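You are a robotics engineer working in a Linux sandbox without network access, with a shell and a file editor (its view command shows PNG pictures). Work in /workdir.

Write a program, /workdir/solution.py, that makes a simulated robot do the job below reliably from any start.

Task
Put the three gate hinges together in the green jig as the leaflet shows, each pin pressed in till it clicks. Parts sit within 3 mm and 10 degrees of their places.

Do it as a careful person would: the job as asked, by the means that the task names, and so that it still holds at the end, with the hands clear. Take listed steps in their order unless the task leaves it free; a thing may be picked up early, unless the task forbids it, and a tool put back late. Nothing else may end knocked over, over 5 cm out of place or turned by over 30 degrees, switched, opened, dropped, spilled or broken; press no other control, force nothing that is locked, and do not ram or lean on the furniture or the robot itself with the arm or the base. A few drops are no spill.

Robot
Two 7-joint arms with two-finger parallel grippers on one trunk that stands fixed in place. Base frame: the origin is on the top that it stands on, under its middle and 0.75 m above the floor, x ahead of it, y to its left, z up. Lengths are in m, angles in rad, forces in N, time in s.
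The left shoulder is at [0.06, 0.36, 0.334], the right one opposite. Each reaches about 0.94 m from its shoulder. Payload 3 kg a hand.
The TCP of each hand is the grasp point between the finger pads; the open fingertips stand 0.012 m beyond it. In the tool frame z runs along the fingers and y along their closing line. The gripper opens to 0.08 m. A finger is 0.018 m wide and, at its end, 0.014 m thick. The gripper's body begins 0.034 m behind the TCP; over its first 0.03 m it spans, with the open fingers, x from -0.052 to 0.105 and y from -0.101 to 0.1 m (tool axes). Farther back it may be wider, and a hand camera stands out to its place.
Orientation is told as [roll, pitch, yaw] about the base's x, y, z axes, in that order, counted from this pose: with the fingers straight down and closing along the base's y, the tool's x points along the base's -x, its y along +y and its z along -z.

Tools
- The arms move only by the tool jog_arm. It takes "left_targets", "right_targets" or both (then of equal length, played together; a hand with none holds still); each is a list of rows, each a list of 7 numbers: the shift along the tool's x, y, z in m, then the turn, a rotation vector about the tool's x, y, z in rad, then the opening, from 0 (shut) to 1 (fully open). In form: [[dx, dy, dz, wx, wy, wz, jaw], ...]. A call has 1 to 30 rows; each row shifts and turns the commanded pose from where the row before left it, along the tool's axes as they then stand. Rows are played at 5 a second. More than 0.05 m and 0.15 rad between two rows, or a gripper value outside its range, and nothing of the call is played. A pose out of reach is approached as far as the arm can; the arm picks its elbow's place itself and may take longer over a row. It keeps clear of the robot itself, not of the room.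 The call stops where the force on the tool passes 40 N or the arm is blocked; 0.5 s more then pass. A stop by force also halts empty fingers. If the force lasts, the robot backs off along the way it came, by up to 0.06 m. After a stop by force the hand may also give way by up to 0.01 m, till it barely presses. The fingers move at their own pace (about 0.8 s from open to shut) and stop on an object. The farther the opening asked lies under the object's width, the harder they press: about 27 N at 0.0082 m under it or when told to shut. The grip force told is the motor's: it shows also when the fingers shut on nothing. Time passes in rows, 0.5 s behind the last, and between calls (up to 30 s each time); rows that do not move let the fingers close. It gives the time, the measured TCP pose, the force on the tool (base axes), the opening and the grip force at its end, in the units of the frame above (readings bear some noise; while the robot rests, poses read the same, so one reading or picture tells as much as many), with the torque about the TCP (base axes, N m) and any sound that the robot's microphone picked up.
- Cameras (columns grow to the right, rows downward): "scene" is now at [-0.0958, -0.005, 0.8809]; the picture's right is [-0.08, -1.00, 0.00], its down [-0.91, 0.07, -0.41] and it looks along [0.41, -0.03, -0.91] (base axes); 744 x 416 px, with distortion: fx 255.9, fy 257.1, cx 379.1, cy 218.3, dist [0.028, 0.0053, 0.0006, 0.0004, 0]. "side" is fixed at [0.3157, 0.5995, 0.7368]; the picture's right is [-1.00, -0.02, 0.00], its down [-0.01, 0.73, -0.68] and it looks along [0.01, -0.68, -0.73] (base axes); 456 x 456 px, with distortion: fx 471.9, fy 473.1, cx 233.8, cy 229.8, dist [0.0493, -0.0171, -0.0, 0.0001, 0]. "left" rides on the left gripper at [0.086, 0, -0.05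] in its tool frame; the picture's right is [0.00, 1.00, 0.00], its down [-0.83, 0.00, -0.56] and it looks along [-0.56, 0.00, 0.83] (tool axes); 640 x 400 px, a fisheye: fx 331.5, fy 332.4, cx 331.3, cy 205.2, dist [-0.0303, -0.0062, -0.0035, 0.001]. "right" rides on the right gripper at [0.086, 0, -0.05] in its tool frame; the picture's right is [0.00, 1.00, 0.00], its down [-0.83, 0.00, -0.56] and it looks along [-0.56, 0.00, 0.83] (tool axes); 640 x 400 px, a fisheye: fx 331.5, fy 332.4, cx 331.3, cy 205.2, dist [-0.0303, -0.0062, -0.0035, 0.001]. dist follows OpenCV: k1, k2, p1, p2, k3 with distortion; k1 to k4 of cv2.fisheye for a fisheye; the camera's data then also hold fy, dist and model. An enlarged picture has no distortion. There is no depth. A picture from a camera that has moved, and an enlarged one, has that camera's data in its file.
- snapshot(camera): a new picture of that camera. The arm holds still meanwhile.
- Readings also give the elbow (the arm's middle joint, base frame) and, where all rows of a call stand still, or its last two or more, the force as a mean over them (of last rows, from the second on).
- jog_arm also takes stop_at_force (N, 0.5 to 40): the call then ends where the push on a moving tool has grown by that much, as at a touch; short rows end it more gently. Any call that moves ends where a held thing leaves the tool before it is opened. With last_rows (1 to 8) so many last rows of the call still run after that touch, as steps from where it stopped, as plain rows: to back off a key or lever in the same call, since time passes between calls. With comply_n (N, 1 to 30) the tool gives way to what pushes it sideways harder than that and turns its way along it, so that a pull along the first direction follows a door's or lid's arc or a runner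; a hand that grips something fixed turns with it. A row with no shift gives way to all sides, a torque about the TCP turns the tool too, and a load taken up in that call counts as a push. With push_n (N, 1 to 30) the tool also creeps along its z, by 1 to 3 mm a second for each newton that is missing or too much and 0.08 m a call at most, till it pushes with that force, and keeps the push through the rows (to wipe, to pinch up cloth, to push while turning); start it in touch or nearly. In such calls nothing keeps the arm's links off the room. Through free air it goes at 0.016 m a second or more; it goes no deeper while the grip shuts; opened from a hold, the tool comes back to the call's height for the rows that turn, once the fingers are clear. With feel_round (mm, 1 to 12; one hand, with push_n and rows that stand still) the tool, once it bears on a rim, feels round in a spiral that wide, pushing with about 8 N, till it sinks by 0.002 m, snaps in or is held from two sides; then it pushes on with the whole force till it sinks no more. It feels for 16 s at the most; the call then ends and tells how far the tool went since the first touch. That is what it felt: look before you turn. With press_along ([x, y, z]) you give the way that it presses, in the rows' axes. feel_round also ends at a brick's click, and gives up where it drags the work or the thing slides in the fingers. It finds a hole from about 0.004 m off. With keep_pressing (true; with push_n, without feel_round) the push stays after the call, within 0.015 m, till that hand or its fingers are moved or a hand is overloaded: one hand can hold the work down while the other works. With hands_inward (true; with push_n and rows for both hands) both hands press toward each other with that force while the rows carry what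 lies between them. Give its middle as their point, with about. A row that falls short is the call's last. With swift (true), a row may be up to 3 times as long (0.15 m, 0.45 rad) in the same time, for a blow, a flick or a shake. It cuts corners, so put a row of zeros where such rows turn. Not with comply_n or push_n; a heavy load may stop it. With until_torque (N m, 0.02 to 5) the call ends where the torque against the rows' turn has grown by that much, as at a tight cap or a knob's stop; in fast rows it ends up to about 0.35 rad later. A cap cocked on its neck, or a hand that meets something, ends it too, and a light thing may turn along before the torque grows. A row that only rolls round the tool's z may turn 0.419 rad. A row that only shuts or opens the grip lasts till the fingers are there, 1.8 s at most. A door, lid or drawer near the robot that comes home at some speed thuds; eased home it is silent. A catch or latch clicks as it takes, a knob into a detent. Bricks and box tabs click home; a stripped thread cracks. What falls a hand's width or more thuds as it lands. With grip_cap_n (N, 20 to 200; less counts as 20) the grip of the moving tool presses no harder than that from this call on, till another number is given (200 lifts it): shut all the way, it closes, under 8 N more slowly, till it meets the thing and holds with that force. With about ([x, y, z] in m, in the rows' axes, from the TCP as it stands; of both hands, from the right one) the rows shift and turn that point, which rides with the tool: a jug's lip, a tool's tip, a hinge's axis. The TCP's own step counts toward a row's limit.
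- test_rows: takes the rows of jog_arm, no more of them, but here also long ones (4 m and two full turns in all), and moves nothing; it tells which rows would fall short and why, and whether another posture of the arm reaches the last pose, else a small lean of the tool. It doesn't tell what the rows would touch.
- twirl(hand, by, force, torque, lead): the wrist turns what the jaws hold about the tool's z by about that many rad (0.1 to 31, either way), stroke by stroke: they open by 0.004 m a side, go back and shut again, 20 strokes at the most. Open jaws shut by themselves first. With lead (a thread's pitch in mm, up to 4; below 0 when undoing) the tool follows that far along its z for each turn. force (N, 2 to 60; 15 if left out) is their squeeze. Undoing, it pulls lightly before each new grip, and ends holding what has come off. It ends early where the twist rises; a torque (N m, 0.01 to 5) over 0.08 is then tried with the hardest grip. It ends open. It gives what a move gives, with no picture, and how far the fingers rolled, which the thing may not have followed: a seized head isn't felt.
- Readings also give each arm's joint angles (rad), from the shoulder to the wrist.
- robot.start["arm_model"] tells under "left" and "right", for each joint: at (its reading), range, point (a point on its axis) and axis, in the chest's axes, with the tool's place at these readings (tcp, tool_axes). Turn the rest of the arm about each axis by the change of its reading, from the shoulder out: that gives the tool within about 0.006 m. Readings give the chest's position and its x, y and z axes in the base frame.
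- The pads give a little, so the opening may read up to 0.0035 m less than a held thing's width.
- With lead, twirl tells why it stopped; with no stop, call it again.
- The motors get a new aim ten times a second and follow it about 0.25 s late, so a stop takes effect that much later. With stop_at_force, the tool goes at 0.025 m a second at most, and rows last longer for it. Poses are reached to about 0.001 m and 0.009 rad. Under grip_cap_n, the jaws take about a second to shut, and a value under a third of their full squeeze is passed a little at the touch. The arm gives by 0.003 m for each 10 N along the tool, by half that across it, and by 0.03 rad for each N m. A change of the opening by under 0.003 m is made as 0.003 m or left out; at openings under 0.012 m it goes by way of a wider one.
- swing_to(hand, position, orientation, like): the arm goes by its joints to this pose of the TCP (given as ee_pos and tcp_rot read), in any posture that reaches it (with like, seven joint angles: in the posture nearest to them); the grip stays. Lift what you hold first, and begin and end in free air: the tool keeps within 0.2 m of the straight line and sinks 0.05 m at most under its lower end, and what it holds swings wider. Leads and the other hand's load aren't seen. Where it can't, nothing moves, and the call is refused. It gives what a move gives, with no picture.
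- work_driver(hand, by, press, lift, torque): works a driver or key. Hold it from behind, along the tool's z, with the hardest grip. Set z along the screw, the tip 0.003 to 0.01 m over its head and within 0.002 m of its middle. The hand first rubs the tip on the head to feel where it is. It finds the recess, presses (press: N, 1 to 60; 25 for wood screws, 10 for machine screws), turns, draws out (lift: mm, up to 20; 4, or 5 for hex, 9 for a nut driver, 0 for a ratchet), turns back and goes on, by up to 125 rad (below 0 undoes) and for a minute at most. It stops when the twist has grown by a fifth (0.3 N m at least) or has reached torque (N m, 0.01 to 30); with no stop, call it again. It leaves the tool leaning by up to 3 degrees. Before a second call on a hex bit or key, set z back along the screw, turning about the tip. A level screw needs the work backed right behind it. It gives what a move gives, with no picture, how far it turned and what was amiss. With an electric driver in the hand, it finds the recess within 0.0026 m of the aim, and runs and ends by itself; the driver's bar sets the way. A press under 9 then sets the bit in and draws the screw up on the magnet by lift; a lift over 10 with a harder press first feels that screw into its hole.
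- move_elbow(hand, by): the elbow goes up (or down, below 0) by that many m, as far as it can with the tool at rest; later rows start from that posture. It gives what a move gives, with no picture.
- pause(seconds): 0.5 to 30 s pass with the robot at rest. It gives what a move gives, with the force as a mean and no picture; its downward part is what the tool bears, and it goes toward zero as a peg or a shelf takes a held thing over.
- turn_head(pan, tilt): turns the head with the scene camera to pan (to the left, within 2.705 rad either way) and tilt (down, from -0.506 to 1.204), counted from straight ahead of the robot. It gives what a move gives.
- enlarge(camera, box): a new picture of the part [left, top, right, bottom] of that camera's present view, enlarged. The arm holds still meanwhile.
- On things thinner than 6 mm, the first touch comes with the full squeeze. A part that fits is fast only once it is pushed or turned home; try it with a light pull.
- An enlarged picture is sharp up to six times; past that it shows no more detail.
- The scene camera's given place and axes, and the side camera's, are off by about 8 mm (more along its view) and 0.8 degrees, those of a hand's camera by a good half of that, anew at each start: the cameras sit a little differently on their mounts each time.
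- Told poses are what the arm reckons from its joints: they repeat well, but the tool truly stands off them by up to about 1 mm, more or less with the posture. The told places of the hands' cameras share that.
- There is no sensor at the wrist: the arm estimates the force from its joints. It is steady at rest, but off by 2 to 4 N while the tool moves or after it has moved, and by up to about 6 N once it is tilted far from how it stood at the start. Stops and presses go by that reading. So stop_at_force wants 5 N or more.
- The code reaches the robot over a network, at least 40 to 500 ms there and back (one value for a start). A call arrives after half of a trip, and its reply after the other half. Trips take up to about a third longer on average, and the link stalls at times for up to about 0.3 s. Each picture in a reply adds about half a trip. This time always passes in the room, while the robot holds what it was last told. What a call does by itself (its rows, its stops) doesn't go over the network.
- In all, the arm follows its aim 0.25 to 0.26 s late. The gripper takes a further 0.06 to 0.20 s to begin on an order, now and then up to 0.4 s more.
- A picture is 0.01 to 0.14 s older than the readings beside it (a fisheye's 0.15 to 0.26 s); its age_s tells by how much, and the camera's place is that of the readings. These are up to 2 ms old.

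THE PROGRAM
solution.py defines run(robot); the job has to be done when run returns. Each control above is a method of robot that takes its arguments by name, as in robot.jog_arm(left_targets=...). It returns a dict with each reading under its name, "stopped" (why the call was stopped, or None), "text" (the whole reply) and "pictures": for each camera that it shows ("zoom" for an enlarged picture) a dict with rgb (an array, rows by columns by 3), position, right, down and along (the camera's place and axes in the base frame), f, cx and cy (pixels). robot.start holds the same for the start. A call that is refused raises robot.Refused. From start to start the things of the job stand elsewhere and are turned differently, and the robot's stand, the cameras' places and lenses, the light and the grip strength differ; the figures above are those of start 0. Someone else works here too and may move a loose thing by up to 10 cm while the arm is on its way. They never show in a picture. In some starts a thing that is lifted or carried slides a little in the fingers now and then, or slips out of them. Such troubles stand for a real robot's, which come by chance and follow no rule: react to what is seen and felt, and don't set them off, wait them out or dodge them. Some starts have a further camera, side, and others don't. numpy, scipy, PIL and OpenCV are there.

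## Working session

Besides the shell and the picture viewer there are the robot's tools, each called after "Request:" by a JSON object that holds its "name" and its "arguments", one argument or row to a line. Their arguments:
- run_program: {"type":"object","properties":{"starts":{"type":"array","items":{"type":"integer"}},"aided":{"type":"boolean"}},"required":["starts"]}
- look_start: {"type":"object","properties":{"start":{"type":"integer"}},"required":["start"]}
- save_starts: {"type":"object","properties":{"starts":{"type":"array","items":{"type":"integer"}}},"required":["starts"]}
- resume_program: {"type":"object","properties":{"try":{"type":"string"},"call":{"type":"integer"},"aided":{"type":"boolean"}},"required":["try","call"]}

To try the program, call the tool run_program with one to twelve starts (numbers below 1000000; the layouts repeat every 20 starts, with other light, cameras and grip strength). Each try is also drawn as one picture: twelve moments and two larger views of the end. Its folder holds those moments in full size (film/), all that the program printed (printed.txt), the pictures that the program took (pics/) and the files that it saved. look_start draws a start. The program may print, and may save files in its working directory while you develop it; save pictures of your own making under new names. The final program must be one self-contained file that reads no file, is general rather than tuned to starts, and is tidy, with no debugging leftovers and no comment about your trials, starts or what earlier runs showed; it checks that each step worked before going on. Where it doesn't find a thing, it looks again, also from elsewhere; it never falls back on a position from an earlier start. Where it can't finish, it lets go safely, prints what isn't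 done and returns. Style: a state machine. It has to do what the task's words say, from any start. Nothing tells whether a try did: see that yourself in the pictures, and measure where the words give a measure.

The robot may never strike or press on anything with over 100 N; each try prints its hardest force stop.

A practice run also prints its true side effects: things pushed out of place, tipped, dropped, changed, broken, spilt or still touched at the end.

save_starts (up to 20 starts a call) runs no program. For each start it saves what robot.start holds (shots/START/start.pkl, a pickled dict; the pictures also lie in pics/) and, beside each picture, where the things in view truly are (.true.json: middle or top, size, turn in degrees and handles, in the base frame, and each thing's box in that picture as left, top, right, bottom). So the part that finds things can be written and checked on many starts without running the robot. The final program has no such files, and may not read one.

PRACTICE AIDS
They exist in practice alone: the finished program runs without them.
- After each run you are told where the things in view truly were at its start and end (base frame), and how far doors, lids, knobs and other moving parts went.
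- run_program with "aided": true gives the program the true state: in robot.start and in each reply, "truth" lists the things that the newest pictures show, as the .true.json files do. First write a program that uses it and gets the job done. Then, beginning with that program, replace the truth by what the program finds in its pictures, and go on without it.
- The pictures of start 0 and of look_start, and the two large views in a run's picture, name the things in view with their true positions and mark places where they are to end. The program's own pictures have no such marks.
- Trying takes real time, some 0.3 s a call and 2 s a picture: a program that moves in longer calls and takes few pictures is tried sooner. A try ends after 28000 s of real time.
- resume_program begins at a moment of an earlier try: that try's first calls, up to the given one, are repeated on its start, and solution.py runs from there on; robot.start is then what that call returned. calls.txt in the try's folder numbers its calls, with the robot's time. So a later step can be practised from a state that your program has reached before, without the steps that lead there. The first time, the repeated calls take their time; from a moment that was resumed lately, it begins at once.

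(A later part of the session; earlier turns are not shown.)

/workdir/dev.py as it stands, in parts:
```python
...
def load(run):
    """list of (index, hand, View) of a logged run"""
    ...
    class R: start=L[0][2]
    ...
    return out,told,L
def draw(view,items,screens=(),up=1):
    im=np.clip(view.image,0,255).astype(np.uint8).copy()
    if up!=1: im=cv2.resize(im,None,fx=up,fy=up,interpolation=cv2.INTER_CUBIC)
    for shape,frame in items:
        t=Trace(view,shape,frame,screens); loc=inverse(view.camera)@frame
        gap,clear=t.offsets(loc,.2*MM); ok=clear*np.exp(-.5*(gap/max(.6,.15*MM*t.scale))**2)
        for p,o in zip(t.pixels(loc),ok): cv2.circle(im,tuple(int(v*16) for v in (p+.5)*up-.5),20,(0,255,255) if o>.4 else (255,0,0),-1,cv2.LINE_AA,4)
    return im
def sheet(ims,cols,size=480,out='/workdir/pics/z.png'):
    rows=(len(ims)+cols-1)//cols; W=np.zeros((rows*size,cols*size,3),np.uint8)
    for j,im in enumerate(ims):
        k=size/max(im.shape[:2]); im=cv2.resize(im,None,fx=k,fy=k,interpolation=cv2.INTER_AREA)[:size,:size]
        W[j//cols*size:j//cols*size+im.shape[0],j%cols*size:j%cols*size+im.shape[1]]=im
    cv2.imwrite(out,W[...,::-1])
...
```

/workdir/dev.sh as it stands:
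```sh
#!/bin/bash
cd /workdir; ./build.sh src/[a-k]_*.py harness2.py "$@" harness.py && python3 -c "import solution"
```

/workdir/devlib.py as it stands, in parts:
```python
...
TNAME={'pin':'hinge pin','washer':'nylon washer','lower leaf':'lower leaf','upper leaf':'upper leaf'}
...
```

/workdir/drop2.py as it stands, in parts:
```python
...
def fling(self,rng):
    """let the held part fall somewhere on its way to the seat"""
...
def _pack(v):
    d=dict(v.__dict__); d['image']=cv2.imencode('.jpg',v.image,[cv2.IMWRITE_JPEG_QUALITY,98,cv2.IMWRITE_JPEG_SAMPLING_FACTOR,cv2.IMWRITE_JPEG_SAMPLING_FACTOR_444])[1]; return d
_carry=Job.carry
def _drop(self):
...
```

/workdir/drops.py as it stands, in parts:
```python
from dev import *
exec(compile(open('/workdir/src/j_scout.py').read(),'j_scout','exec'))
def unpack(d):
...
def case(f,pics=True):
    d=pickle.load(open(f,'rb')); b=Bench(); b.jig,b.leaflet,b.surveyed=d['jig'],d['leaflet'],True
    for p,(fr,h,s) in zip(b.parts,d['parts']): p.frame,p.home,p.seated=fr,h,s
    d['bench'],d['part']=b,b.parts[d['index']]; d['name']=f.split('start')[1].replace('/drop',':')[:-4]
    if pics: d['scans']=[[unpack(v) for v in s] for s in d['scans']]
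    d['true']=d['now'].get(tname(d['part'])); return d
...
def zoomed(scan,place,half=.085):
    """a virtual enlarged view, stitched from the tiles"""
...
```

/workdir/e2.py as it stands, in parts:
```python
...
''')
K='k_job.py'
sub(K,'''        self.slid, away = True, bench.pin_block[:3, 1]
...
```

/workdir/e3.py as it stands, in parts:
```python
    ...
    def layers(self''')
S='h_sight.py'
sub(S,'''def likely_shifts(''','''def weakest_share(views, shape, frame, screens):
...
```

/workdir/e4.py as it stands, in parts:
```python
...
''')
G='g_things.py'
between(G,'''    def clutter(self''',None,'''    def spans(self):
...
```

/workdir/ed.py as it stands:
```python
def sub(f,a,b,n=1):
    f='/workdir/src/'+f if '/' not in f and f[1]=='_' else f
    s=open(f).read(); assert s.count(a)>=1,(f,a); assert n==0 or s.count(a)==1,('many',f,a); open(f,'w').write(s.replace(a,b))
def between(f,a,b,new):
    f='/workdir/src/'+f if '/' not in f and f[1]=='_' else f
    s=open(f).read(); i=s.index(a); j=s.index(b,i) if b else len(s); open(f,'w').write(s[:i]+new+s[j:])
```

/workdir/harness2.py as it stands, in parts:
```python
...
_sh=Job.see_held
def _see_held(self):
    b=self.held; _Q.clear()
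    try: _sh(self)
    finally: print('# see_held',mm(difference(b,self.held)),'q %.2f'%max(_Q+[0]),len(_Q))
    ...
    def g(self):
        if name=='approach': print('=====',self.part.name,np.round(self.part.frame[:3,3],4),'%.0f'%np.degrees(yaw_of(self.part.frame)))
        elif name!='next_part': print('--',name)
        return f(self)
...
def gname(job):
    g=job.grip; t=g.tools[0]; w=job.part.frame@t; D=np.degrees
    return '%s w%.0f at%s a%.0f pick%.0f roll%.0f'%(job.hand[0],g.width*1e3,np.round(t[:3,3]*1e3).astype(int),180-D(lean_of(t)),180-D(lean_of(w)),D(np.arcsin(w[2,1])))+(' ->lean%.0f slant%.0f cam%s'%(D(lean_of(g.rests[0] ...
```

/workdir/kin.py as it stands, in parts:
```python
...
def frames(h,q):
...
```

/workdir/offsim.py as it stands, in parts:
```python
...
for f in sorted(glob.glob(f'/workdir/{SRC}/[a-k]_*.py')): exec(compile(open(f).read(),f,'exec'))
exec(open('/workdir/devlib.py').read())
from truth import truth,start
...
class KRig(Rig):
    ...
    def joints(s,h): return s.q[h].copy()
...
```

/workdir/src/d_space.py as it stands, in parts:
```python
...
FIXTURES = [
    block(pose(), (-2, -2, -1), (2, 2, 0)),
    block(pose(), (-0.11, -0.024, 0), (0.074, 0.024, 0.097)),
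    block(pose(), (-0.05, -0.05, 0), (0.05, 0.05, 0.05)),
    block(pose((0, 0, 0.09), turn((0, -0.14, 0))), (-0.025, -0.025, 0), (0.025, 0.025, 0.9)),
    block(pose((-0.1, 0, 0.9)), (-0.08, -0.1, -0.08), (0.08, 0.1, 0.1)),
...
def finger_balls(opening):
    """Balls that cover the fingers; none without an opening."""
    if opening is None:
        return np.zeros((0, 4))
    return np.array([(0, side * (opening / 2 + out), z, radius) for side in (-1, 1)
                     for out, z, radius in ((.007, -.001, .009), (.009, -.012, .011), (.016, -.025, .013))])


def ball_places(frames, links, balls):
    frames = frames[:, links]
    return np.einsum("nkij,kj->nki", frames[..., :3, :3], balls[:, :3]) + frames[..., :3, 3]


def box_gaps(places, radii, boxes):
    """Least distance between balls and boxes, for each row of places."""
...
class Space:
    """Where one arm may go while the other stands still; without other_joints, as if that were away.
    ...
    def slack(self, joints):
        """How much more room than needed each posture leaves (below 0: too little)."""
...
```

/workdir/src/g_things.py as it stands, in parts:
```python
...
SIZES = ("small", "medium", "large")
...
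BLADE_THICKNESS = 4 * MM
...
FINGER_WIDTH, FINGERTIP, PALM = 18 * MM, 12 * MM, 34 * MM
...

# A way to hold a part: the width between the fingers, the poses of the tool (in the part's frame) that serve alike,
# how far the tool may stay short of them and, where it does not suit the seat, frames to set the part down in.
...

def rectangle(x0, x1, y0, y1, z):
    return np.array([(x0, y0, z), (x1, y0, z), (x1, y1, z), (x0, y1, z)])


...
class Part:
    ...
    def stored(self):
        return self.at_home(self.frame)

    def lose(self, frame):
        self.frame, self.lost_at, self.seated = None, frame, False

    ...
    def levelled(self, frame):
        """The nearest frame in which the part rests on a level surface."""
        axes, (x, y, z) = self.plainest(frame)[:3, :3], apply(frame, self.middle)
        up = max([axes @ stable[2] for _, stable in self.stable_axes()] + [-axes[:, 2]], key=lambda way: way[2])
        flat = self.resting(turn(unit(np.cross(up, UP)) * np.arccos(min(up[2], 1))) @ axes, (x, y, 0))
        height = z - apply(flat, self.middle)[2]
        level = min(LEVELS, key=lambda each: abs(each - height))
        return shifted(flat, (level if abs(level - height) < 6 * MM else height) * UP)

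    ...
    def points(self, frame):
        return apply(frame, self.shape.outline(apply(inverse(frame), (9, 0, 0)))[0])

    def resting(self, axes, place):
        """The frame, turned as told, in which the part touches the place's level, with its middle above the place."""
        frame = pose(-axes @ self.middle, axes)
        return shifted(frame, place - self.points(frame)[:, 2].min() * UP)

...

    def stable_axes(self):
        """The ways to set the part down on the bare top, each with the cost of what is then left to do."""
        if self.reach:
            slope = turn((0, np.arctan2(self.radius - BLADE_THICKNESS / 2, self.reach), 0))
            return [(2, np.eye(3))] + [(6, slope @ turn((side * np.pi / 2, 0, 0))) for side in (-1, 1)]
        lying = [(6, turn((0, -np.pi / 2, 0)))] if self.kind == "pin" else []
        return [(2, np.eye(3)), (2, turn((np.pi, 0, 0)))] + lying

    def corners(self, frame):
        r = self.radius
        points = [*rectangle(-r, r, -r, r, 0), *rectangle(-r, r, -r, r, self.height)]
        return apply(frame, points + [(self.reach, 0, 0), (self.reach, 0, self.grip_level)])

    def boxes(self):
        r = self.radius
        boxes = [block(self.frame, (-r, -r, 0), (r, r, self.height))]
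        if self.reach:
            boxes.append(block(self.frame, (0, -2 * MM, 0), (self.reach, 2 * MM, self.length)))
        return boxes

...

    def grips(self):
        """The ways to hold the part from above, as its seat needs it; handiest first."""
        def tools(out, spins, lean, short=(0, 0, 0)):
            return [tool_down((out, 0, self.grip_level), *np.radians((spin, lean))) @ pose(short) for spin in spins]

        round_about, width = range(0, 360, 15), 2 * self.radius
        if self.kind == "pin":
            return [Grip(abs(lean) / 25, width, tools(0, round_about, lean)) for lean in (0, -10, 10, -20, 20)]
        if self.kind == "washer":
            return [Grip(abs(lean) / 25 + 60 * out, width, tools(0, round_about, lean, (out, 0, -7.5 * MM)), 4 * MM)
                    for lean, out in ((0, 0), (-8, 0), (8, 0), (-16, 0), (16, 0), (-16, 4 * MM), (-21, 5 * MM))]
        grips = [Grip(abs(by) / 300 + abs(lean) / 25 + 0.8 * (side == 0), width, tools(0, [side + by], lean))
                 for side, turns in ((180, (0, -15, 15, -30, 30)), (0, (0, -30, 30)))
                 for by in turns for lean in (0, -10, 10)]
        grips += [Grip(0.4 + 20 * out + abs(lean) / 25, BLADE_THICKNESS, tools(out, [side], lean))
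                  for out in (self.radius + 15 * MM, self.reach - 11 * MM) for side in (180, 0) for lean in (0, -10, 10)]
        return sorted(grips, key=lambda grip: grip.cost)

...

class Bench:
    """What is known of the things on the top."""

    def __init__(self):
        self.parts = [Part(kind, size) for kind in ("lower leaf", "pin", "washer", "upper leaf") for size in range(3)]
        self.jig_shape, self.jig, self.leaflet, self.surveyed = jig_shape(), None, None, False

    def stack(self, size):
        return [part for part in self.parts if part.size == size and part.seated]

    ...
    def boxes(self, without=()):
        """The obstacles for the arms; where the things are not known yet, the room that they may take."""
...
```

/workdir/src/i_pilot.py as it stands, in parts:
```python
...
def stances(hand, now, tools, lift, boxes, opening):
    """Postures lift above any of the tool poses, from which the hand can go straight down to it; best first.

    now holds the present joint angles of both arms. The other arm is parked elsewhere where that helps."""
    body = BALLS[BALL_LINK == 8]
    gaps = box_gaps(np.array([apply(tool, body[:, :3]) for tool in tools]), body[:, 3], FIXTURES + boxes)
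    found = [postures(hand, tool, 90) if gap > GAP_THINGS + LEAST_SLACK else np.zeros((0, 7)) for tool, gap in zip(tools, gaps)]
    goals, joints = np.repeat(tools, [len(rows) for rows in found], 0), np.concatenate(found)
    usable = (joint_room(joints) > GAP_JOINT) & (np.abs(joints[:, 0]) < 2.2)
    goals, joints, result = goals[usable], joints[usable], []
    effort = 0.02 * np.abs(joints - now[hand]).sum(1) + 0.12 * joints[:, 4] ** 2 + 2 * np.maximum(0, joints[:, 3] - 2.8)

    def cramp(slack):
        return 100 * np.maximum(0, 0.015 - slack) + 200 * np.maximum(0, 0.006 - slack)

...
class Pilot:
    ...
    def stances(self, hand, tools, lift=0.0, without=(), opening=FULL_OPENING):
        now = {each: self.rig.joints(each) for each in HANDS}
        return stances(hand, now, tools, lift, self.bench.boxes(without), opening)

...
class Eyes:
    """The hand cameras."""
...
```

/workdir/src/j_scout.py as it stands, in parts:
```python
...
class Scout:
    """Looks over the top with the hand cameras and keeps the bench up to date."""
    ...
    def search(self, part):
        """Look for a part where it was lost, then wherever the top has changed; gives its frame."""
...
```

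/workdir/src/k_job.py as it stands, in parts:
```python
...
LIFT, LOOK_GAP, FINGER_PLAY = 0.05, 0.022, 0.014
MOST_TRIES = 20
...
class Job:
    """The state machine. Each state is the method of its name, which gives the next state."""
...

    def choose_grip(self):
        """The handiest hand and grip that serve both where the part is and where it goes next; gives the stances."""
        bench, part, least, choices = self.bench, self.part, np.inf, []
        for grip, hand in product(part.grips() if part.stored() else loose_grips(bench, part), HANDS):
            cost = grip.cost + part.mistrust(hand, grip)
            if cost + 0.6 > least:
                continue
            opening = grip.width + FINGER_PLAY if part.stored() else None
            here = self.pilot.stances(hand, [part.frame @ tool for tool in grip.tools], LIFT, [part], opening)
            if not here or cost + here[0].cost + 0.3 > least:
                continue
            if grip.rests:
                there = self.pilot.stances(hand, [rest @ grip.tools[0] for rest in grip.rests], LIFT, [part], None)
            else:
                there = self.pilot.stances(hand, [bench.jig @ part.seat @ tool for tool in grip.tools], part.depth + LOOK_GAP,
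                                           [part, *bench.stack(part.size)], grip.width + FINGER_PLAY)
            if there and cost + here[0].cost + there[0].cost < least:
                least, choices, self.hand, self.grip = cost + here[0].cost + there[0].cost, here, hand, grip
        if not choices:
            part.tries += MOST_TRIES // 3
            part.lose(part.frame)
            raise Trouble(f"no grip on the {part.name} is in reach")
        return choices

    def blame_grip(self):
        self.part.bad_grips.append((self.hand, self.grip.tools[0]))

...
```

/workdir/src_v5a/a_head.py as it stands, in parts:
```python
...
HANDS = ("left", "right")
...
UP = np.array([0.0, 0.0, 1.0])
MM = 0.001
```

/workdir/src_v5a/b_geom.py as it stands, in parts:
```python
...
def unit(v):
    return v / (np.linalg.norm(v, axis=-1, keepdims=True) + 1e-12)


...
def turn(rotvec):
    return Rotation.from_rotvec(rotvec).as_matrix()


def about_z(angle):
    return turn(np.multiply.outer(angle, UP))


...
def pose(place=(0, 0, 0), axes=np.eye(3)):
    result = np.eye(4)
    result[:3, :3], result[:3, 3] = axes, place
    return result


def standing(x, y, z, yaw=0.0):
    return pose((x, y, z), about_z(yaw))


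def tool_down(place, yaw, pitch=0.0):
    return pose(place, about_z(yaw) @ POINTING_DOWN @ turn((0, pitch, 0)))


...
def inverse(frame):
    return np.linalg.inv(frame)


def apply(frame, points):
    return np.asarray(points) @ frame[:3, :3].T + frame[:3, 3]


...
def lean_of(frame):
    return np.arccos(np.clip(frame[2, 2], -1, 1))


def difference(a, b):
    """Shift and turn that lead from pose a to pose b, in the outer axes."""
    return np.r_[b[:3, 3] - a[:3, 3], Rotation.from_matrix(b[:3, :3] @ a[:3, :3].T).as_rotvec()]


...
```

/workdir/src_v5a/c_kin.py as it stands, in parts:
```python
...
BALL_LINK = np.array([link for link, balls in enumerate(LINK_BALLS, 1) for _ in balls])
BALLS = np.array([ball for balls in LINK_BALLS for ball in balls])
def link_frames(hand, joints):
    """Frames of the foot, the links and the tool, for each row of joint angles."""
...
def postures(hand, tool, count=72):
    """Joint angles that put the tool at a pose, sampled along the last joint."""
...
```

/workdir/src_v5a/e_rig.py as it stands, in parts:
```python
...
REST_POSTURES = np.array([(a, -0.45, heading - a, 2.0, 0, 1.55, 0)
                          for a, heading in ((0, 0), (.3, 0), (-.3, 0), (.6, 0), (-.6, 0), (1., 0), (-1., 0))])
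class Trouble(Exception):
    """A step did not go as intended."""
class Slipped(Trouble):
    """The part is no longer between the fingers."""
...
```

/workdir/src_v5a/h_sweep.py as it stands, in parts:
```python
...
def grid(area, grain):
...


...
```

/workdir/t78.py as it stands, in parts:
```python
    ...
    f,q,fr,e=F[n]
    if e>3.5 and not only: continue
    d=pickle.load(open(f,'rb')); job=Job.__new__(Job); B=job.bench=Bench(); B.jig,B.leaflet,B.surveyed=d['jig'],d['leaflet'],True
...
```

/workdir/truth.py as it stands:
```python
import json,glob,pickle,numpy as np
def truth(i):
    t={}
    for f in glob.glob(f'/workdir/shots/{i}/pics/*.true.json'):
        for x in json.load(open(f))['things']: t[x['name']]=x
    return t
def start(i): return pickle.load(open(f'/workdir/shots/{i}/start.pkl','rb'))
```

```bash
cd /workdir && cat > t79.py <<'EOF'
from dev import *
B=Bench(); B.leaflet=standing(2,0,0); B.surveyed=True
sp=Space('left',REST_POSTURES[0],B.boxes(),finger_balls(None))
for a in (-50,-45,-40,-35,45,50,55,60,65,70,75,80,90):
    best=(9,)
    for x,y,h in product((.5,.4,.3),(.36,.1,-.1),np.arange(8)*np.pi/4):
        q=postures('left',tool_down((x,y,.1),h,np.radians(a)),90); q=q[np.abs(q[:,0])<2.2]
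        if not len(q): continue
        q=q[sp.slack(q)>0]
        if not len(q): continue
        low=ball_places(link_frames('left',q),BALL_LINK,BALLS)[...,2]-BALLS[:,3]; i=low.min(1).argmax()
        best=min(best,(.1-low[i].min(),BALL_LINK[low[i].argmin()],tuple(BALLS[low[i].argmin()].tolist())))
    print(a,'needs TCP z %.0f'%(best[0]*1e3),*best[1:])
EOF
python3 t79.py; ls runs/026_start115/film | head -20; python3 -c "
from PIL import Image
print(Image.open('runs/026_start115/film.png').size)
import glob
print(Image.open(sorted(glob.glob('runs/026_start115/film/*'))[0]).size)"; ls pics | head -60 | tr '\n' ' '
```

```text
-50 needs TCP z 54 8 (0.096, -0.012, -0.045, 0.009)
-45 needs TCP z 45 8 (0.096, 0.012, -0.045, 0.009)
-40 needs TCP z 36 8 (0.096, -0.012, -0.045, 0.009)
-35 needs TCP z 27 8 (0.096, 0.012, -0.045, 0.009)
45 needs TCP z 3 8 (-0.029, 0.0, -0.058, 0.024)
50 needs TCP z 9 8 (-0.029, 0.0, -0.058, 0.024)
55 needs TCP z 18 7 (0.058, 0.058, 0.083, 0.022)
60 needs TCP z 31 7 (0.058, 0.058, 0.083, 0.022)
65 needs TCP z 44 7 (0.058, 0.058, 0.083, 0.022)
70 needs TCP z 57 7 (0.058, 0.058, 0.083, 0.022)
75 needs TCP z 69 7 (0.058, 0.058, 0.083, 0.022)
80 needs TCP z 81 7 (0.058, 0.058, 0.083, 0.022)
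90 needs TCP z 9000
(1280, 1000)
scenes0.png scenes1.png scenes2.png scenes3.png z.png z1.png z2.png ls: cannot access 'runs/026_start115/film': No such file or directory
Traceback (most recent call last):
  File "<string>", line 5, in <module>
    print(Image.open(sorted(glob.glob('runs/026_start115/film/*'))[0]).size)
                     ~~~~~~~~~~~~~~~~~~~~~~~~~~~~~~~~~~~~~~~~~~~~~^^^
IndexError: list index out of range
```

```bash
cd /workdir && cat > src/i_regrip.py <<'EOF'


# ---------------------------------------------------------------- grips on parts that are not on their boards

LOOSE_PLAY = 8 * MM
SPARE_AREA = np.array([(0.26, -0.42), (0.52, 0.38)])


def slant(tool):
    return np.pi - lean_of(tool)


class Relief:
    """How high the things stand round a part, that part included."""

    def __init__(self, bench, part):
        places = grid(apply(part.frame, part.middle)[:2] + np.array([[-0.09], [0.09]]), MM)
        self.frame, self.corner, self.points = part.frame, places[0, 0, :2], part.points(part.frame)
        floor = self.points[:, 2].min()
        self.heights = np.full(places.shape[:2], floor - 0.5 * MM)
        solids = [(shape, apply(inverse(frame), places), frame[2, :3]) for shape, frame in bench.solids(part.frame)]
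        for level, (shape, local, up) in product(np.arange(floor, 0.15, MM), solids):
            self.heights[shape.holds(local + level * up)] = level

    def fitted(self, grip):
        """The grip, raised till the open fingers can come straight down to it; None where too little hold is left."""
        fingers = np.array([(x, side * ((grip.width + LOOSE_PLAY) / 2 / MM + out), z)
                            for z, thickness in ((12, 14), (0, 16), (-12, 20), (-25, 29))
                            for x, out, side in product(range(-9, 10, 3), np.linspace(-1, thickness, 6), (-1, 1))]) * MM
        line, fits = np.linspace(*grip.line, 100), []
        for tool in self.frame @ np.array(grip.tools):
            raises = np.outer(np.arange(0, 0.015, 0.4 * MM), unit(tool[2, :3] * (1, 0, 1)))
            places = apply(tool, fingers + raises[:, None])
            cells = np.clip((places[..., :2] - self.corner) / MM + 0.5, 0, len(self.heights) - 2).astype(int)
            clear = (places[..., 2] > self.heights[cells[..., 0], cells[..., 1]]).all(1)
            clear &= apply(inverse(tool), self.points)[:, 2].min() - raises[:, 2] > 4 * MM - PALM
            tool = inverse(self.frame) @ tool @ pose(raises[clear.argmax()])
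            x, _, z = np.abs(apply(inverse(tool), line)).T
            hold = np.linalg.norm(line[-1] - line[0]) * np.mean((x < FINGER_WIDTH / 2 - MM) & (z < FINGERTIP - MM))
            if clear.any() and hold > 1.5 * MM and slant(self.frame @ tool) < 1:
                fits.append((hold, tool))
        if not fits:
            return None
        most = max(hold for hold, _ in fits)
        return grip._replace(cost=grip.cost + 4 * MM / most, tools=[tool for hold, tool in fits if hold > 0.8 * most])


def spare_places(bench, part, count=12):
    """Places on the bare top with the most room round them."""
    places, found = grid(SPARE_AREA, 0.02).reshape(-1, 3), []
    room = box_gaps(places[:, None] + np.outer((0, 0.15), UP), np.array([0, 0.06]), bench.boxes([part]))
    for i in np.argsort(-room):
        if room[i] > 0.03 + part.reach / 3 and all(np.linalg.norm(places[i] - other) > 0.07 for other in found):
            found.append(places[i])
    return found[:count]


def handy_to_raise(pilot, part, frames):
    """Those of the frames of a lying part in which a hand gets at it from its top end, to stand it up."""
    tools = [tool_down(apply(frame, part.length * UP) + 0.01 * UP, np.arctan2(frame[1, 2], frame[0, 2]), 0.87)
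             for frame in frames]
    return [frame for frame, tool in zip(frames, tools)
            if any(stance.slack > 0.008 for hand in HANDS for stance in pilot.stances(hand, [tool], LIFT, [part], None))]


def loose_grips(pilot, part):
    """Lists of grips that get at a part where it lies: to seat it, else to stand it up, else to lay it in the open."""
    relief, places = Relief(pilot.bench, part), spare_places(pilot.bench, part)
    yield list(filter(None, map(relief.fitted, part.grips())))
    odd = list(filter(None, (relief.fitted(grip) for grip in part.odd_grips() if slant(part.frame @ grip.tools[0]) < 1)))
    for lying in (False, True):
        grips = []
        for axes in part.stable_axes(lying):
            rests = [part.resting(about_z(yaw) @ axes, place) for place in places for yaw in np.arange(12) * np.pi / 6]
            rests = handy_to_raise(pilot, part, rests) if lying else rests
            for grip in odd if rests else []:
                before, after = slant(part.frame @ grip.tools[0]), slant(rests[0] @ grip.tools[0])
                if after < 1.25:
                    grips.append(grip._replace(cost=grip.cost + before ** 2 + after, rests=rests))
        yield grips
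EOF
cat > /tmp/e5.py <<'EOF'
from ed import *
S='j_scout.py'; G='g_things.py'; K='k_job.py'; H='h_sight.py'
between(G,'# A way to hold a part','def rectangle','''# A way to hold a part, in its frame: the width between the fingers, poses of the tool that serve alike, the line
# along which the pads may bear and, if the grip does not suit the seat, frames to set the part down in.
Grip = namedtuple("Grip", "cost width tools line rests", defaults=[None])


''')
between(G,'    def stable_axes','    def corners','''    def stable_axes(self, lying):
        """The ways in which the part lies flat, or else stands as its seat needs it."""
        if not lying:
            return [np.eye(3)] if self.reach else [np.eye(3), turn((np.pi, 0, 0))]
        if self.reach:
            slope = turn((0, np.arctan2(self.radius - BLADE_THICKNESS / 2, self.reach), 0))
            return [slope @ turn((side * np.pi / 2, 0, 0)) for side in (-1, 1)]
        return [turn((0, -np.pi / 2, 0))] if self.kind == "pin" else []

''')
sub(G,"up = max([axes @ stable[2] for _, stable in self.stable_axes()] + [-axes[:, 2]], key=lambda way: way[2])","up = max(axes[:, 2], -axes[:, 2], *[axes @ stable[2] for stable in self.stable_axes(True)], key=lambda way: way[2])")
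between(G,'    def grips(self):','class Bench','''    def grip(self, cost, out, level, spins, lean, short=(0, 0, 0)):
        """A grip across the barrel or, at out from the axis, on the blade's faces. Angles are in degrees."""
        tools = [tool_down((out, 0, level), *np.radians((spin, lean))) @ pose(short) for spin in spins]
        return Grip(cost, BLADE_THICKNESS if out else 2 * self.radius, tools, [(out, 0, 0), (out, 0, self.length)])

    def grips(self):
        """The ways to hold the part from above, as its seat needs it."""
        level, round_about = self.grip_level, range(0, 360, 15)
        if self.kind == "pin":
            return [self.grip(abs(lean) / 25, 0, level, round_about, lean) for lean in (0, -10, 10, -20, 20)]
        if self.kind == "washer":
            return [self.grip(abs(lean) / 25 + 60 * aside, 0, level, round_about, lean, (aside, 0, -7.5 * MM))
                    for lean, aside in ((0, 0), (-8, 0), (8, 0), (-16, 0), (16, 0), (-16, 4 * MM), (-21, 5 * MM))]
        grips = [self.grip(abs(by) / 300 + abs(lean) / 25 + 0.8 * (side == 0), 0, level, [side + by], lean)
                 for side, turns in ((180, (0, -15, 15, -30, 30)), (0, (0, -30, 30)))
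                 for by in turns for lean in (0, -10, 10)]
        return grips + [self.grip(0.4 + 20 * out + abs(lean) / 25, out, level, [side], lean)
                        for out in (self.radius + 15 * MM, self.reach - 11 * MM) for side in (180, 0) for lean in (0, -10, 10)]

    def odd_grips(self):
        """The ways to hold the part from any side: across its barrel, by its blade's faces or by its ends."""
        def all_round(angles):
            return sorted({(side + sign * angle) % 360 for side, sign, angle in product((0, 180), (-1, 1), angles)})

        middle = self.length / 2
        levels = [middle] if self.kind == "washer" else [5 * MM, middle, *self.length - np.array([9, 5, 2, 0]) * MM]
        holds = [(0, spin) for spin in all_round((0, 15, 30, 45, 55, 60, 65) if self.reach else (0, 15, 30, 60, 90))]
        holds += [(self.reach / 2, spin) for spin in (0, 180) if self.reach]
        grips = [self.grip(10 * abs(level - middle), out, level, [spin], lean)
                 for (out, spin), level, lean in product(holds, levels, all_round((0, 15, 30, 40, 45, 50, 55, 60, 65, 75, 90)))]
        line = np.array([(self.radius, 0, middle), (self.reach or -self.radius, 0, middle)])
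        return grips + [Grip(0.0, self.length, [pose((out, 0, middle), about_z(spin) @ turn((side * np.pi / 2, 0, 0)))], line)
                        for out in ([self.radius + 10 * MM, self.reach - 10 * MM] if self.reach else [0])
                        for spin, side in product(np.radians(range(0, 360, 10)), (-1, 1))]

    def mistrust(self, hand, grip):
        """How much a grip is like those that have failed: 1 for each that is the same."""
        gaps = [difference(tool, grip.tools[0]) / ((0.015,) * 3 + (0.3,) * 3) for side, tool in self.bad_grips if side == hand]
        return sum(np.exp(-gap @ gap) for gap in gaps)


''')
between(K,'    def choose_grip','    def blame_grip','''    def handiest(self, grips):
        """Choose the hand and grip that best serve both where the part is and where it goes; gives the stances."""
        bench, part, least, choices = self.bench, self.part, np.inf, []
        for grip, hand in product(sorted(grips, key=lambda each: each.cost), HANDS):
            mistrust = part.mistrust(hand, grip)
            cost = grip.cost + 2 * mistrust
            if mistrust > 0.95 or cost + 0.6 > least:
                continue
            opening = grip.width + FINGER_PLAY if part.stored() else None
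            here = self.pilot.stances(hand, [part.frame @ tool for tool in grip.tools], LIFT, [part], opening)
            if not here or cost + here[0].cost + 0.3 > least:
                continue
            if grip.rests:
                there = self.pilot.stances(hand, [rest @ grip.tools[0] for rest in grip.rests], LIFT, [part], None)
            else:
                there = self.pilot.stances(hand, [bench.jig @ part.seat @ tool for tool in grip.tools], part.depth + LOOK_GAP,
                                           [part, *bench.stack(part.size)], grip.width + FINGER_PLAY)
            if there and cost + here[0].cost + there[0].cost < least:
                least, choices, self.hand, self.grip = cost + here[0].cost + there[0].cost, here, hand, grip
        return choices

    def choose_grip(self):
        part = self.part
        for grips in [part.grips()] if part.stored() else loose_grips(self.pilot, part):
            choices = self.handiest(grips)
            if choices:
                return choices
        part.tries, part.bad_grips = part.tries + MOST_TRIES // 4, []
        part.lose(part.frame)
        raise Trouble(f"no grip on the {part.name} is in reach")

''')
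sub('i_pilot.py','''    body = BALLS[BALL_LINK == 8]
    gaps = box_gaps(np.array([apply(tool, body[:, :3]) for tool in tools]), body[:, 3], FIXTURES + boxes)
''','''    frames, on_hand = link_frames(hand, now[hand]), BALL_LINK >= 7
    body = apply(inverse(frames[0, 8]), ball_places(frames, BALL_LINK[on_hand], BALLS[on_hand])[0])
    gaps = box_gaps(np.array([apply(tool, body) for tool in tools]), BALLS[on_hand, 3], FIXTURES + boxes)
''')
EOF
PYTHONPATH=. python3 /tmp/e5.py; sed -i 's/    if e>3.5 and not only: continue/    if (e>3.5 or lean_of(fr)<.01 and n!="1:07") and not only: continue/' t78.py
export OMP_NUM_THREADS=1; (python3 t78.py 0 > o1.txt 2>&1 &) ; (python3 t78.py 1 > o2.txt 2>&1 &); sleep 20;  while pgrep -f "^python3 t78" >/dev/null && [ $((i+=1)) -lt 55 ]; do sleep 10; done; cat o1.txt o2.txt
```

```text
1:05 large pin t67 1s sp9 | l w16 at[ 3 -1 47] a20 pick48 roll-14 c1.1+0.1
1:09 small upper t90 13s sp7 | l w21 at[-4  8 40] a90 pick16 roll16 ->lean90 slant16 camv c0.9+0.3 | [0.53 0.38] | l w21 at[-5 11 42] a40 pick52 roll16 ->lean0 slant40 camv c3.1+0.2 | [0.48 0.38] | ok
1:11 large upper t90 4s sp6 | !no grip on the large
12:01 medium lower t90 9s sp5 | r w24 at[-4  9 49] a45 pick47 roll16 ->lean0 slant45 camv c2.4+2.2 | [ 0.48 -0.41] | ok
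```

```bash
cd /workdir && cat > w.sh <<'EOF'
#!/bin/bash
i=0; while ps -eo args | grep -v grep | grep -q "^[^ ]*python[^ ]* $1" && [ $((i+=1)) -lt 110 ]; do sleep 5; done
EOF
chmod +x w.sh; ./w.sh t78; cat o1.txt o2.txt | tail -n +4
```

```text
2:06 small washer t52 1s sp12 | l w21 at[ 4  0 11] a16 pick36 roll0 c1.7+0.2
2:11 large upper t89 10s sp3 | l w27 at[-3 -6 47] a90 pick15 roll15 ->lean90 slant16 cam^ c0.8+0.2 | [0.49 0.27] | l w27 at[-4 -8 54] a65 pick29 roll16 ->lean0 slant65 cam^ c2.1+0.8 | [0.51 0.34] | ok
5:03 small pin t90 14s sp12 | r w12 at[11  0 47] a40 pick50 roll-0 ->lean0 slant40 camv c2.8+1.4 | [ 0.5  -0.34] | ok
5:08 large washer t5 1s sp12 | !no grip on the large
5:10 medium upper t105 14s sp8 | r w24 at[-4  8 45] a105 pick15 roll15 ->lean90 slant22 camv c1.1+3.4 | [ 0.42 -0.14] | r w24 at[-4  9 47] a40 pick52 roll16 ->lean0 slant40 camv c2.4+0.3 | [ 0.37 -0.12] | ok
12:01 medium lower t90 9s sp5 | r w24 at[-4  9 49] a45 pick47 roll16 ->lean0 slant45 camv c2.4+2.2 | [ 0.48 -0.41] | ok
12:09 small upper t82 11s sp6 | l w42 at[43  5 21] a90 pick8 roll8 ->lean90 slant9 camv c0.4+0.4 | [0.51 0.37] | l w21 at[-5 11 42] a40 pick52 roll16 ->lean0 slant40 camv c3.1+0.2 | [0.5  0.37] | ok
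12:11 large upper t78 18s sp4 | r w27 at[ -5 -11  49] a115 pick38 roll12 ->lean90 slant29 cam^ c2.2+0.3 | [0.49 0.25] | l w27 at[-4 -8 56] a65 pick29 roll16 ->lean0 slant65 cam^ c2.3+1.1 | [0.5  0.39] | ok
1:04 medium pin t90 4s sp9 | r w14 at[7 0 5] a115 pick25 roll-0 ->lean180 slant65 cam^ c1.8+0.7 | [ 0.5  -0.42] | ok
1:07 medium washer t0 4s sp9 | l w24 at[ 0  0 15] a30 pick30 roll0 ->lean0 slant30 cam^ c2.5+0.1 | [0.5  0.38] | ok
1:10 medium upper t90 9s sp7 | l w24 at[-4  7 40] a60 pick31 roll-8 ->lean0 slant60 cam^ c1.8+0.2 | [0.48 0.39] | ok
2:05 large pin t90 12s sp12 | l w16 at[ 4  0 26] a90 pick0 roll-0 ->lean90 slant0 camv c0.3+0.2 | [0.5  0.35] | l w16 at[ 6  0 52] a45 pick45 roll-0 ->lean0 slant45 camv c2.1+0.1 | [0.5  0.38] | ok
5:00 small lower t91 13s sp9 | l w42 at[20  5 21] a90 pick3 roll-1 ->lean90 slant1 cam^ c0.3+0.3 | [0.5  0.36] | l w21 at[-5 11 42] a40 pick52 roll16 ->lean0 slant40 camv c3.1+0.3 | [0.47 0.4 ] | ok
5:04 medium pin t73 11s sp12 | l w14 at[ 7  0 45] a60 pick13 roll-0 ->lean0 slant60 cam^ c1.5+0.2 | [ 0.32 -0.1 ] | ok
5:11 large upper t90 4s sp7 | r w27 at[-4  9 47] a65 pick29 roll-16 ->lean0 slant65 cam^ c2.0+0.4 | [0.38 0.07] | ok
```

```bash
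cd /workdir && cat > t80.py <<'EOF'
from drops import *
import sys
F={**pickle.load(open('fits0.pkl','rb')),**pickle.load(open('fits1.pkl','rb'))}; ims=[]
for n in sys.argv[1:]:
    f,q,fr,e=F[n]; d=case(f); p=d['part']; p.frame=fr; x=d['true']; place=np.r_[x['centre']]
    views=[zoomed(s,place,.09) for s in d['scans']]; R=Relief(d['bench'],p)
    odd=[g for g in map(R.fitted,[g for g in p.odd_grips() if slant(fr@g.tools[0])<1]) if g]
    print(n,x['centre'],len([g for g in map(R.fitted,p.grips()) if g]),len(odd),{round(g.width,3) for g in odd})
    ims+=[views[1].image,cv2.resize(cv2.applyColorMap(np.clip(R.heights[::-1,::-1]*4000,0,255).astype(np.uint8),cv2.COLORMAP_JET),(400,400))]
sheet(ims,2,400)
EOF
python3 t80.py 1:11 5:08
```

```text
1:11 [0.452, 0.003, 0.031] 0 0 set()
5:08 [0.223, -0.036, 0.015] 1 2 {np.float64(0.027)}
```

View /workdir/pics/z.png

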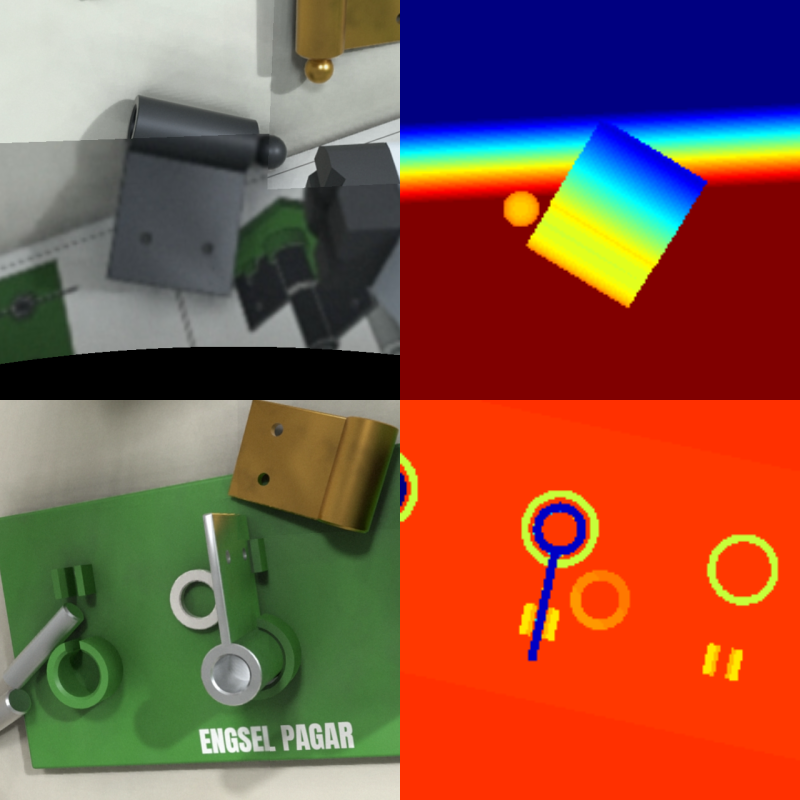

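```bash
cd /workdir && sed -i 's/(0.52, 0.38)\])/(0.52, 0.34)])/' src/i_regrip.py && python3 - <<'EOF'
d=open('drop2.py').read(); dv=open('dev.py').read()
s=d[:d.index('_carry=Job.carry')]+dv[dv.index('def draw'):dv.index('def sheet')]+'''
CHANCE={'lower leaf':.5,'pin':.4,'washer':.2,'upper leaf':.5}
_carry=Job.carry
def _drop(self):
    part=self.part; rng=np.random.default_rng(int(self.rig.reading['time_s']*10))
    if hasattr(part,'rolled') or rng.uniform()>CHANCE[part.kind]:
        part.rolled=True; return _carry(self)
    part.rolled=True; fling(self,rng); raise Slipped('forced drop of '+part.name)
Job.carry=_drop
'''+'''
def _truth(spy,part):
    nm=SIZES[part.size]+' '+TNAME[part.kind]
    for n,k,r in spy.log[:-12:-1]:
        for y in r.get('truth',[]):
            if y['name']==nm: return y
def _tell(spy,part,frame):
    y=_truth(spy,part)
    return ('at%s lean%.0f'%(np.round(apply(frame,part.middle),3),np.degrees(lean_of(frame))) if frame is not None else '')+(' TRUE %s t%d'%(y['centre'],y['tilt']) if y else '')
def _state(bench): return dict(jig=bench.jig,leaflet=bench.leaflet,parts=[(p.frame,p.home,p.seated) for p in bench.parts])
_fallen=fallen
def fallen(bench,part,views,place):
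    global locate
    keep,locate=locate,_locate
    try: q,f=_fallen(bench,part,views,place)
    finally: locate=keep
    n=_JOB.rig.robot.n; print('!! look',n,np.round(place[:2],2),'q%.2f'%q,_tell(_JOB.rig.robot,part,f))
    _pickle.dump(dict(_state(bench),index=bench.parts.index(part),place=place,views=[_pack(v) for v in views],true=_truth(_JOB.rig.robot,part),lost=part.lost_at,fit=(q,f),joints={h:_JOB.rig.joints(h) for h in HANDS}),open('look%04d.pkl'%n,'wb'))
    return q,f
_chg=Scout.changes
def _changes(self):
    vf,got=self.view_from,[]
    self.view_from=lambda *a:(got.append(vf(*a)),got[-1])[1]
    try: r=_chg(self)
    finally: del self.view_from
    print('!! changes',np.round(r[:4,:2],2).tolist())
    _pickle.dump(dict(_state(self.bench),index=self.bench.parts.index(_JOB.part),old=[_pack(v) for _,v in self.overview],new=[_pack(v) for v in got],true=_truth(self.rig.robot,_JOB.part)),open('chg%04d.pkl'%self.rig.robot.n,'wb'))
    return r
Scout.changes=_changes
_init=Job.__init__
def _jinit(self,robot):
    global _JOB
    _JOB=self; _init(self,robot)
Job.__init__=_jinit
_close=Eyes.close
def _eclose(self,*a,**k):
    self.last=_close(self,*a,**k); return self.last
Eyes.close=_eclose
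def _shot(job,tag,frame):
    if frame is not None: cv2.imwrite('o%04d_%s.jpg'%(job.rig.robot.n,tag),draw(job.eyes.last,[(job.part.shape,frame)])[...,::-1])
_sl=Job.see_lying
def _see_lying(self,s):
    p=self.part; st=p.stored()
    try: return _sl(self,s)
    finally:
        if not st: _shot(self,'lying',p.frame if p.frame is not None else p.lost_at); print('# lying',_tell(self.rig.robot,p,p.frame))
Job.see_lying=_see_lying
_sh2=Job.see_held
def _see_held2(self,*a):
    try: return _sh2(self,*a)
    finally:
        if self.grip.rests: f=self.rig.tool(self.hand)@self.held; _shot(self,'held',f); print('# held',_tell(self.rig.robot,self.part,f))
Job.see_held=_see_held2
_cg2=Job.choose_grip
def _choose2(self):
    c=_cg2(self)
    if not self.part.stored(): print('!! grip',self.rig.robot.n,gname(self))
    return c
Job.choose_grip=_choose2
'''
import re
s='\n'+re.search(r'TNAME *=.*',open('devlib.py').read()).group(0)+'\n'+s
open('drop3.py','w').write(s)
h=open('harness2.py').read()
h=h.replace("def _see_held(self):","def _see_held(self,*a):").replace("try: _sh(self)","try: _sh(self,*a)")
open('harness2.py','w').write(h)
EOF
head -3 drop3.py; ./dev.sh drop3.py; df -h . | tail -1; du -sh runs; OMP_NUM_THREADS=1 python3 offsim.py 0 1
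```

```text
TNAME={'pin':'hinge pin','washer':'nylon washer','lower leaf':'lower leaf','upper leaf':'upper leaf'}

/dev/vda        252G  2.9G   79G   4% /
1.4G	runs
0 23s swings 59 len 56 sing 0 famA 0
1 14s swings 49 len 44 sing 0 famA 0
```

Request:
{"name": "run_program", "arguments": {
  "starts": [1,2,5,12],
  "aided": true
}}

```text
start 1: the program ran to its end; ended at 1384 s after 866 calls; force stops 0; side effects: none; picture: runs/028_start1/film.png
truly, at the start (base frame, m): hinge jig middle [0.255, -0.033, 0.014], turned 86.0 degrees; small lower leaf middle [0.239, 0.196, 0.032], turned -96.0 degrees; small nylon washer middle [0.292, -0.36, 0.023], turned -81.0 degrees; small upper leaf middle [0.385, 0.323, 0.039], turned -96.0 degrees; medium lower leaf middle [0.256, 0.335, 0.036], turned -96.0 degrees; medium nylon washer middle [0.275, -0.241, 0.023], turned -81.0 degrees; medium upper leaf middle [0.375, 0.253, 0.043], turned -96.0 degrees; large lower leaf middle [0.253, 0.265, 0.039], turned -96.0 degrees; large nylon washer middle [0.284, -0.301, 0.023], turned -81.0 degrees; large upper leaf middle [0.365, 0.184, 0.048], turned -96.0 degrees; small hinge pin middle [0.363, -0.289, 0.037], turned 9.0 degrees; medium hinge pin middle [0.372, -0.348, 0.037], turned 9.0 degrees; large hinge pin middle [0.354, -0.229, 0.037], turned 9.0 degrees; hinge leaflet middle [0.552, 0.033, 0.133], turned -88.0 degrees; hinge leaf board middle [0.31, 0.26, 0.006], turned -96.0 degrees; hinge pin board middle [0.323, -0.295, 0.014], turned -81.0 degrees
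truly, at the end (base frame, m): hinge jig middle [0.255, -0.033, 0.014], turned 86.0 degrees; small lower leaf middle [0.244, -0.118, 0.033], turned 87.0 degrees; small nylon washer middle [0.265, -0.119, 0.057], turned -64.0 degrees; small upper leaf middle [0.286, -0.12, 0.086], turned 87.0 degrees; medium lower leaf middle [0.246, -0.033, 0.037], turned 86.0 degrees; medium nylon washer middle [0.27, -0.034, 0.064], turned -66.0 degrees; medium upper leaf middle [0.296, -0.036, 0.097], turned 86.0 degrees; large lower leaf middle [0.247, 0.053, 0.04], turned 87.0 degrees; large nylon washer middle [0.275, 0.052, 0.071], turned -48.0 degrees; large upper leaf middle [0.306, 0.05, 0.108], turned 87.0 degrees; small hinge pin middle [0.265, -0.119, 0.058], turned 5.0 degrees; medium hinge pin middle [0.271, -0.034, 0.065], turned 20.0 degrees; large hinge pin middle [0.276, 0.051, 0.072], turned -15.0 degrees

start 2: the program ran to its end; ended at 2365 s after 1337 calls; force stops 2, the hardest at 64 N; side effects: none; picture: runs/028_start2/film.png
truly, at the start (base frame, m): hinge jig middle [0.316, -0.022, 0.014], turned -14.0 degrees; small lower leaf middle [0.235, 0.187, 0.032], turned -97.0 degrees; small nylon washer middle [0.254, -0.326, 0.023], turned -99.0 degrees; small upper leaf middle [0.383, 0.31, 0.039], turned -97.0 degrees; medium lower leaf middle [0.254, 0.325, 0.036], turned -97.0 degrees; medium nylon washer middle [0.273, -0.207, 0.023], turned -99.0 degrees; medium upper leaf middle [0.371, 0.241, 0.043], turned -97.0 degrees; large lower leaf middle [0.25, 0.255, 0.039], turned -97.0 degrees; large nylon washer middle [0.264, -0.267, 0.023], turned -99.0 degrees; large upper leaf middle [0.36, 0.172, 0.048], turned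 -97.0 degrees; small hinge pin middle [0.343, -0.279, 0.037], turned -9.0 degrees; medium hinge pin middle [0.333, -0.339, 0.037], turned -9.0 degrees; large hinge pin middle [0.352, -0.22, 0.037], turned -9.0 degrees; hinge leaflet middle [0.584, -0.038, 0.133], turned -87.0 degrees; hinge leaf board middle [0.306, 0.249, 0.006], turned -97.0 degrees; hinge pin board middle [0.303, -0.273, 0.014], turned -99.0 degrees
truly, at the end (base frame, m): hinge jig middle [0.316, -0.022, 0.014], turned -14.0 degrees; small lower leaf middle [0.235, 0.005, 0.033], turned -14.0 degrees; small nylon washer middle [0.23, -0.016, 0.057], turned 84.0 degrees; small upper leaf middle [0.225, -0.037, 0.087], turned -14.0 degrees; medium lower leaf middle [0.172, 0.27, 0.013], turned 92.0 degrees; medium nylon washer middle [0.273, -0.207, 0.023], turned -99.0 degrees; medium upper leaf middle [0.371, 0.241, 0.043], turned -97.0 degrees; large lower leaf middle [0.5, 0.339, 0.009], turned 31.0 degrees; large nylon washer middle [0.264, -0.267, 0.023], turned -99.0 degrees; large upper leaf middle [0.36, 0.172, 0.048], turned -97.0 degrees; small hinge pin middle [0.23, -0.016, 0.058], turned -157.0 degrees; medium hinge pin middle [0.333, -0.339, 0.037], turned -9.0 degrees; large hinge pin middle [0.352, -0.22, 0.037], turned -9.0 degrees

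start 5: the program ran to its end; ended at 1654 s after 1010 calls; force stops 0; side effects: none; picture: runs/028_start5/film.png
truly, at the start (base frame, m): hinge jig middle [0.24, -0.015, 0.014], turned 78.0 degrees; small lower leaf middle [0.251, 0.18, 0.032], turned -90.0 degrees; small nylon washer middle [0.263, -0.394, 0.023], turned -67.0 degrees; small upper leaf middle [0.384, 0.32, 0.039], turned -90.0 degrees; medium lower leaf middle [0.254, 0.32, 0.036], turned -90.0 degrees; medium nylon washer middle [0.216, -0.284, 0.023], turned -67.0 degrees; medium upper leaf middle [0.38, 0.25, 0.043], turned -90.0 degrees; large lower leaf middle [0.258, 0.25, 0.039], turned -90.0 degrees; large nylon washer middle [0.24, -0.339, 0.023], turned -67.0 degrees; large upper leaf middle [0.377, 0.18, 0.048], turned -90.0 degrees; small hinge pin middle [0.313, -0.307, 0.037], turned 23.0 degrees; medium hinge pin middle [0.337, -0.362, 0.037], turned 23.0 degrees; large hinge pin middle [0.289, -0.252, 0.037], turned 23.0 degrees; hinge leaflet middle [0.572, 0.079, 0.133], turned -94.0 degrees; hinge leaf board middle [0.315, 0.25, 0.006], turned -90.0 degrees
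truly, at the end (base frame, m): hinge jig middle [0.24, -0.015, 0.014], turned 78.0 degrees; small lower leaf middle [0.216, -0.097, 0.033], turned 78.0 degrees; small nylon washer middle [0.236, -0.102, 0.057], turned -59.0 degrees; small upper leaf middle [0.257, -0.106, 0.086], turned 77.0 degrees; medium lower leaf middle [0.23, -0.013, 0.037], turned 78.0 degrees; medium nylon washer middle [0.254, -0.018, 0.064], turned -19.0 degrees; medium upper leaf middle [0.279, -0.023, 0.098], turned 78.0 degrees; large lower leaf middle [0.245, 0.071, 0.04], turned 78.0 degrees; large nylon washer middle [0.273, 0.065, 0.071], turned -160.0 degrees; large upper leaf middle [0.301, 0.059, 0.109], turned 78.0 degrees; small hinge pin middle [0.236, -0.102, 0.058], turned 31.0 degrees; medium hinge pin middle [0.255, -0.018, 0.065], turned 44.0 degrees; large hinge pin middle [0.273, 0.065, 0.072], turned 32.0 degrees

start 12: the program ran to its end; ended at 2499 s after 1370 calls; force stops 4, the hardest at 48 N; side effects: none; picture: runs/028_start12/film.png
truly, at the start (base frame, m): hinge jig middle [0.297, -0.023, 0.014], turned 34.0 degrees; small lower leaf middle [0.247, 0.176, 0.032], turned -85.0 degrees; small nylon washer middle [0.309, -0.379, 0.023], turned -84.0 degrees; small upper leaf middle [0.367, 0.327, 0.039], turned -85.0 degrees; medium lower leaf middle [0.238, 0.315, 0.036], turned -85.0 degrees; medium nylon washer middle [0.297, -0.26, 0.023], turned -84.0 degrees; medium upper leaf middle [0.37, 0.256, 0.043], turned -85.0 degrees; large lower leaf middle [0.248, 0.246, 0.039], turned -85.0 degrees; large nylon washer middle [0.303, -0.319, 0.023], turned -84.0 degrees; large upper leaf middle [0.373, 0.186, 0.048], turned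 -85.0 degrees; small hinge pin middle [0.383, -0.311, 0.037], turned 6.0 degrees; medium hinge pin middle [0.389, -0.371, 0.037], turned 6.0 degrees; large hinge pin middle [0.377, -0.251, 0.037], turned 6.0 degrees; hinge leaflet middle [0.579, -0.055, 0.133], turned -96.0 degrees; hinge leaf board middle [0.305, 0.251, 0.006], turned -85.0 degrees; hinge pin board middle [0.343, -0.315, 0.014], turned -84.0 degrees
truly, at the end (base frame, m): hinge jig middle [0.297, -0.023, 0.014], turned 34.0 degrees; small lower leaf middle [0.223, -0.066, 0.033], turned 35.0 degrees; small nylon washer middle [0.235, -0.083, 0.057], turned -79.0 degrees; small upper leaf middle [0.247, -0.101, 0.087], turned 34.0 degrees; medium lower leaf middle [0.305, 0.038, 0.019], turned 122.0 degrees; medium nylon washer middle [0.297, -0.26, 0.023], turned -84.0 degrees; medium upper leaf middle [0.37, 0.256, 0.043], turned -85.0 degrees; large lower leaf middle [0.359, 0.036, 0.04], turned 35.0 degrees; large nylon washer middle [0.303, -0.319, 0.023], turned -84.0 degrees; large upper leaf middle [0.373, 0.186, 0.048], turned -85.0 degrees; small hinge pin middle [0.235, -0.083, 0.058], turned -9.0 degrees; medium hinge pin middle [0.389, -0.371, 0.037], turned 6.0 degrees; large hinge pin middle [0.515, 0.365, 0.008], turned 149.0 degrees
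```

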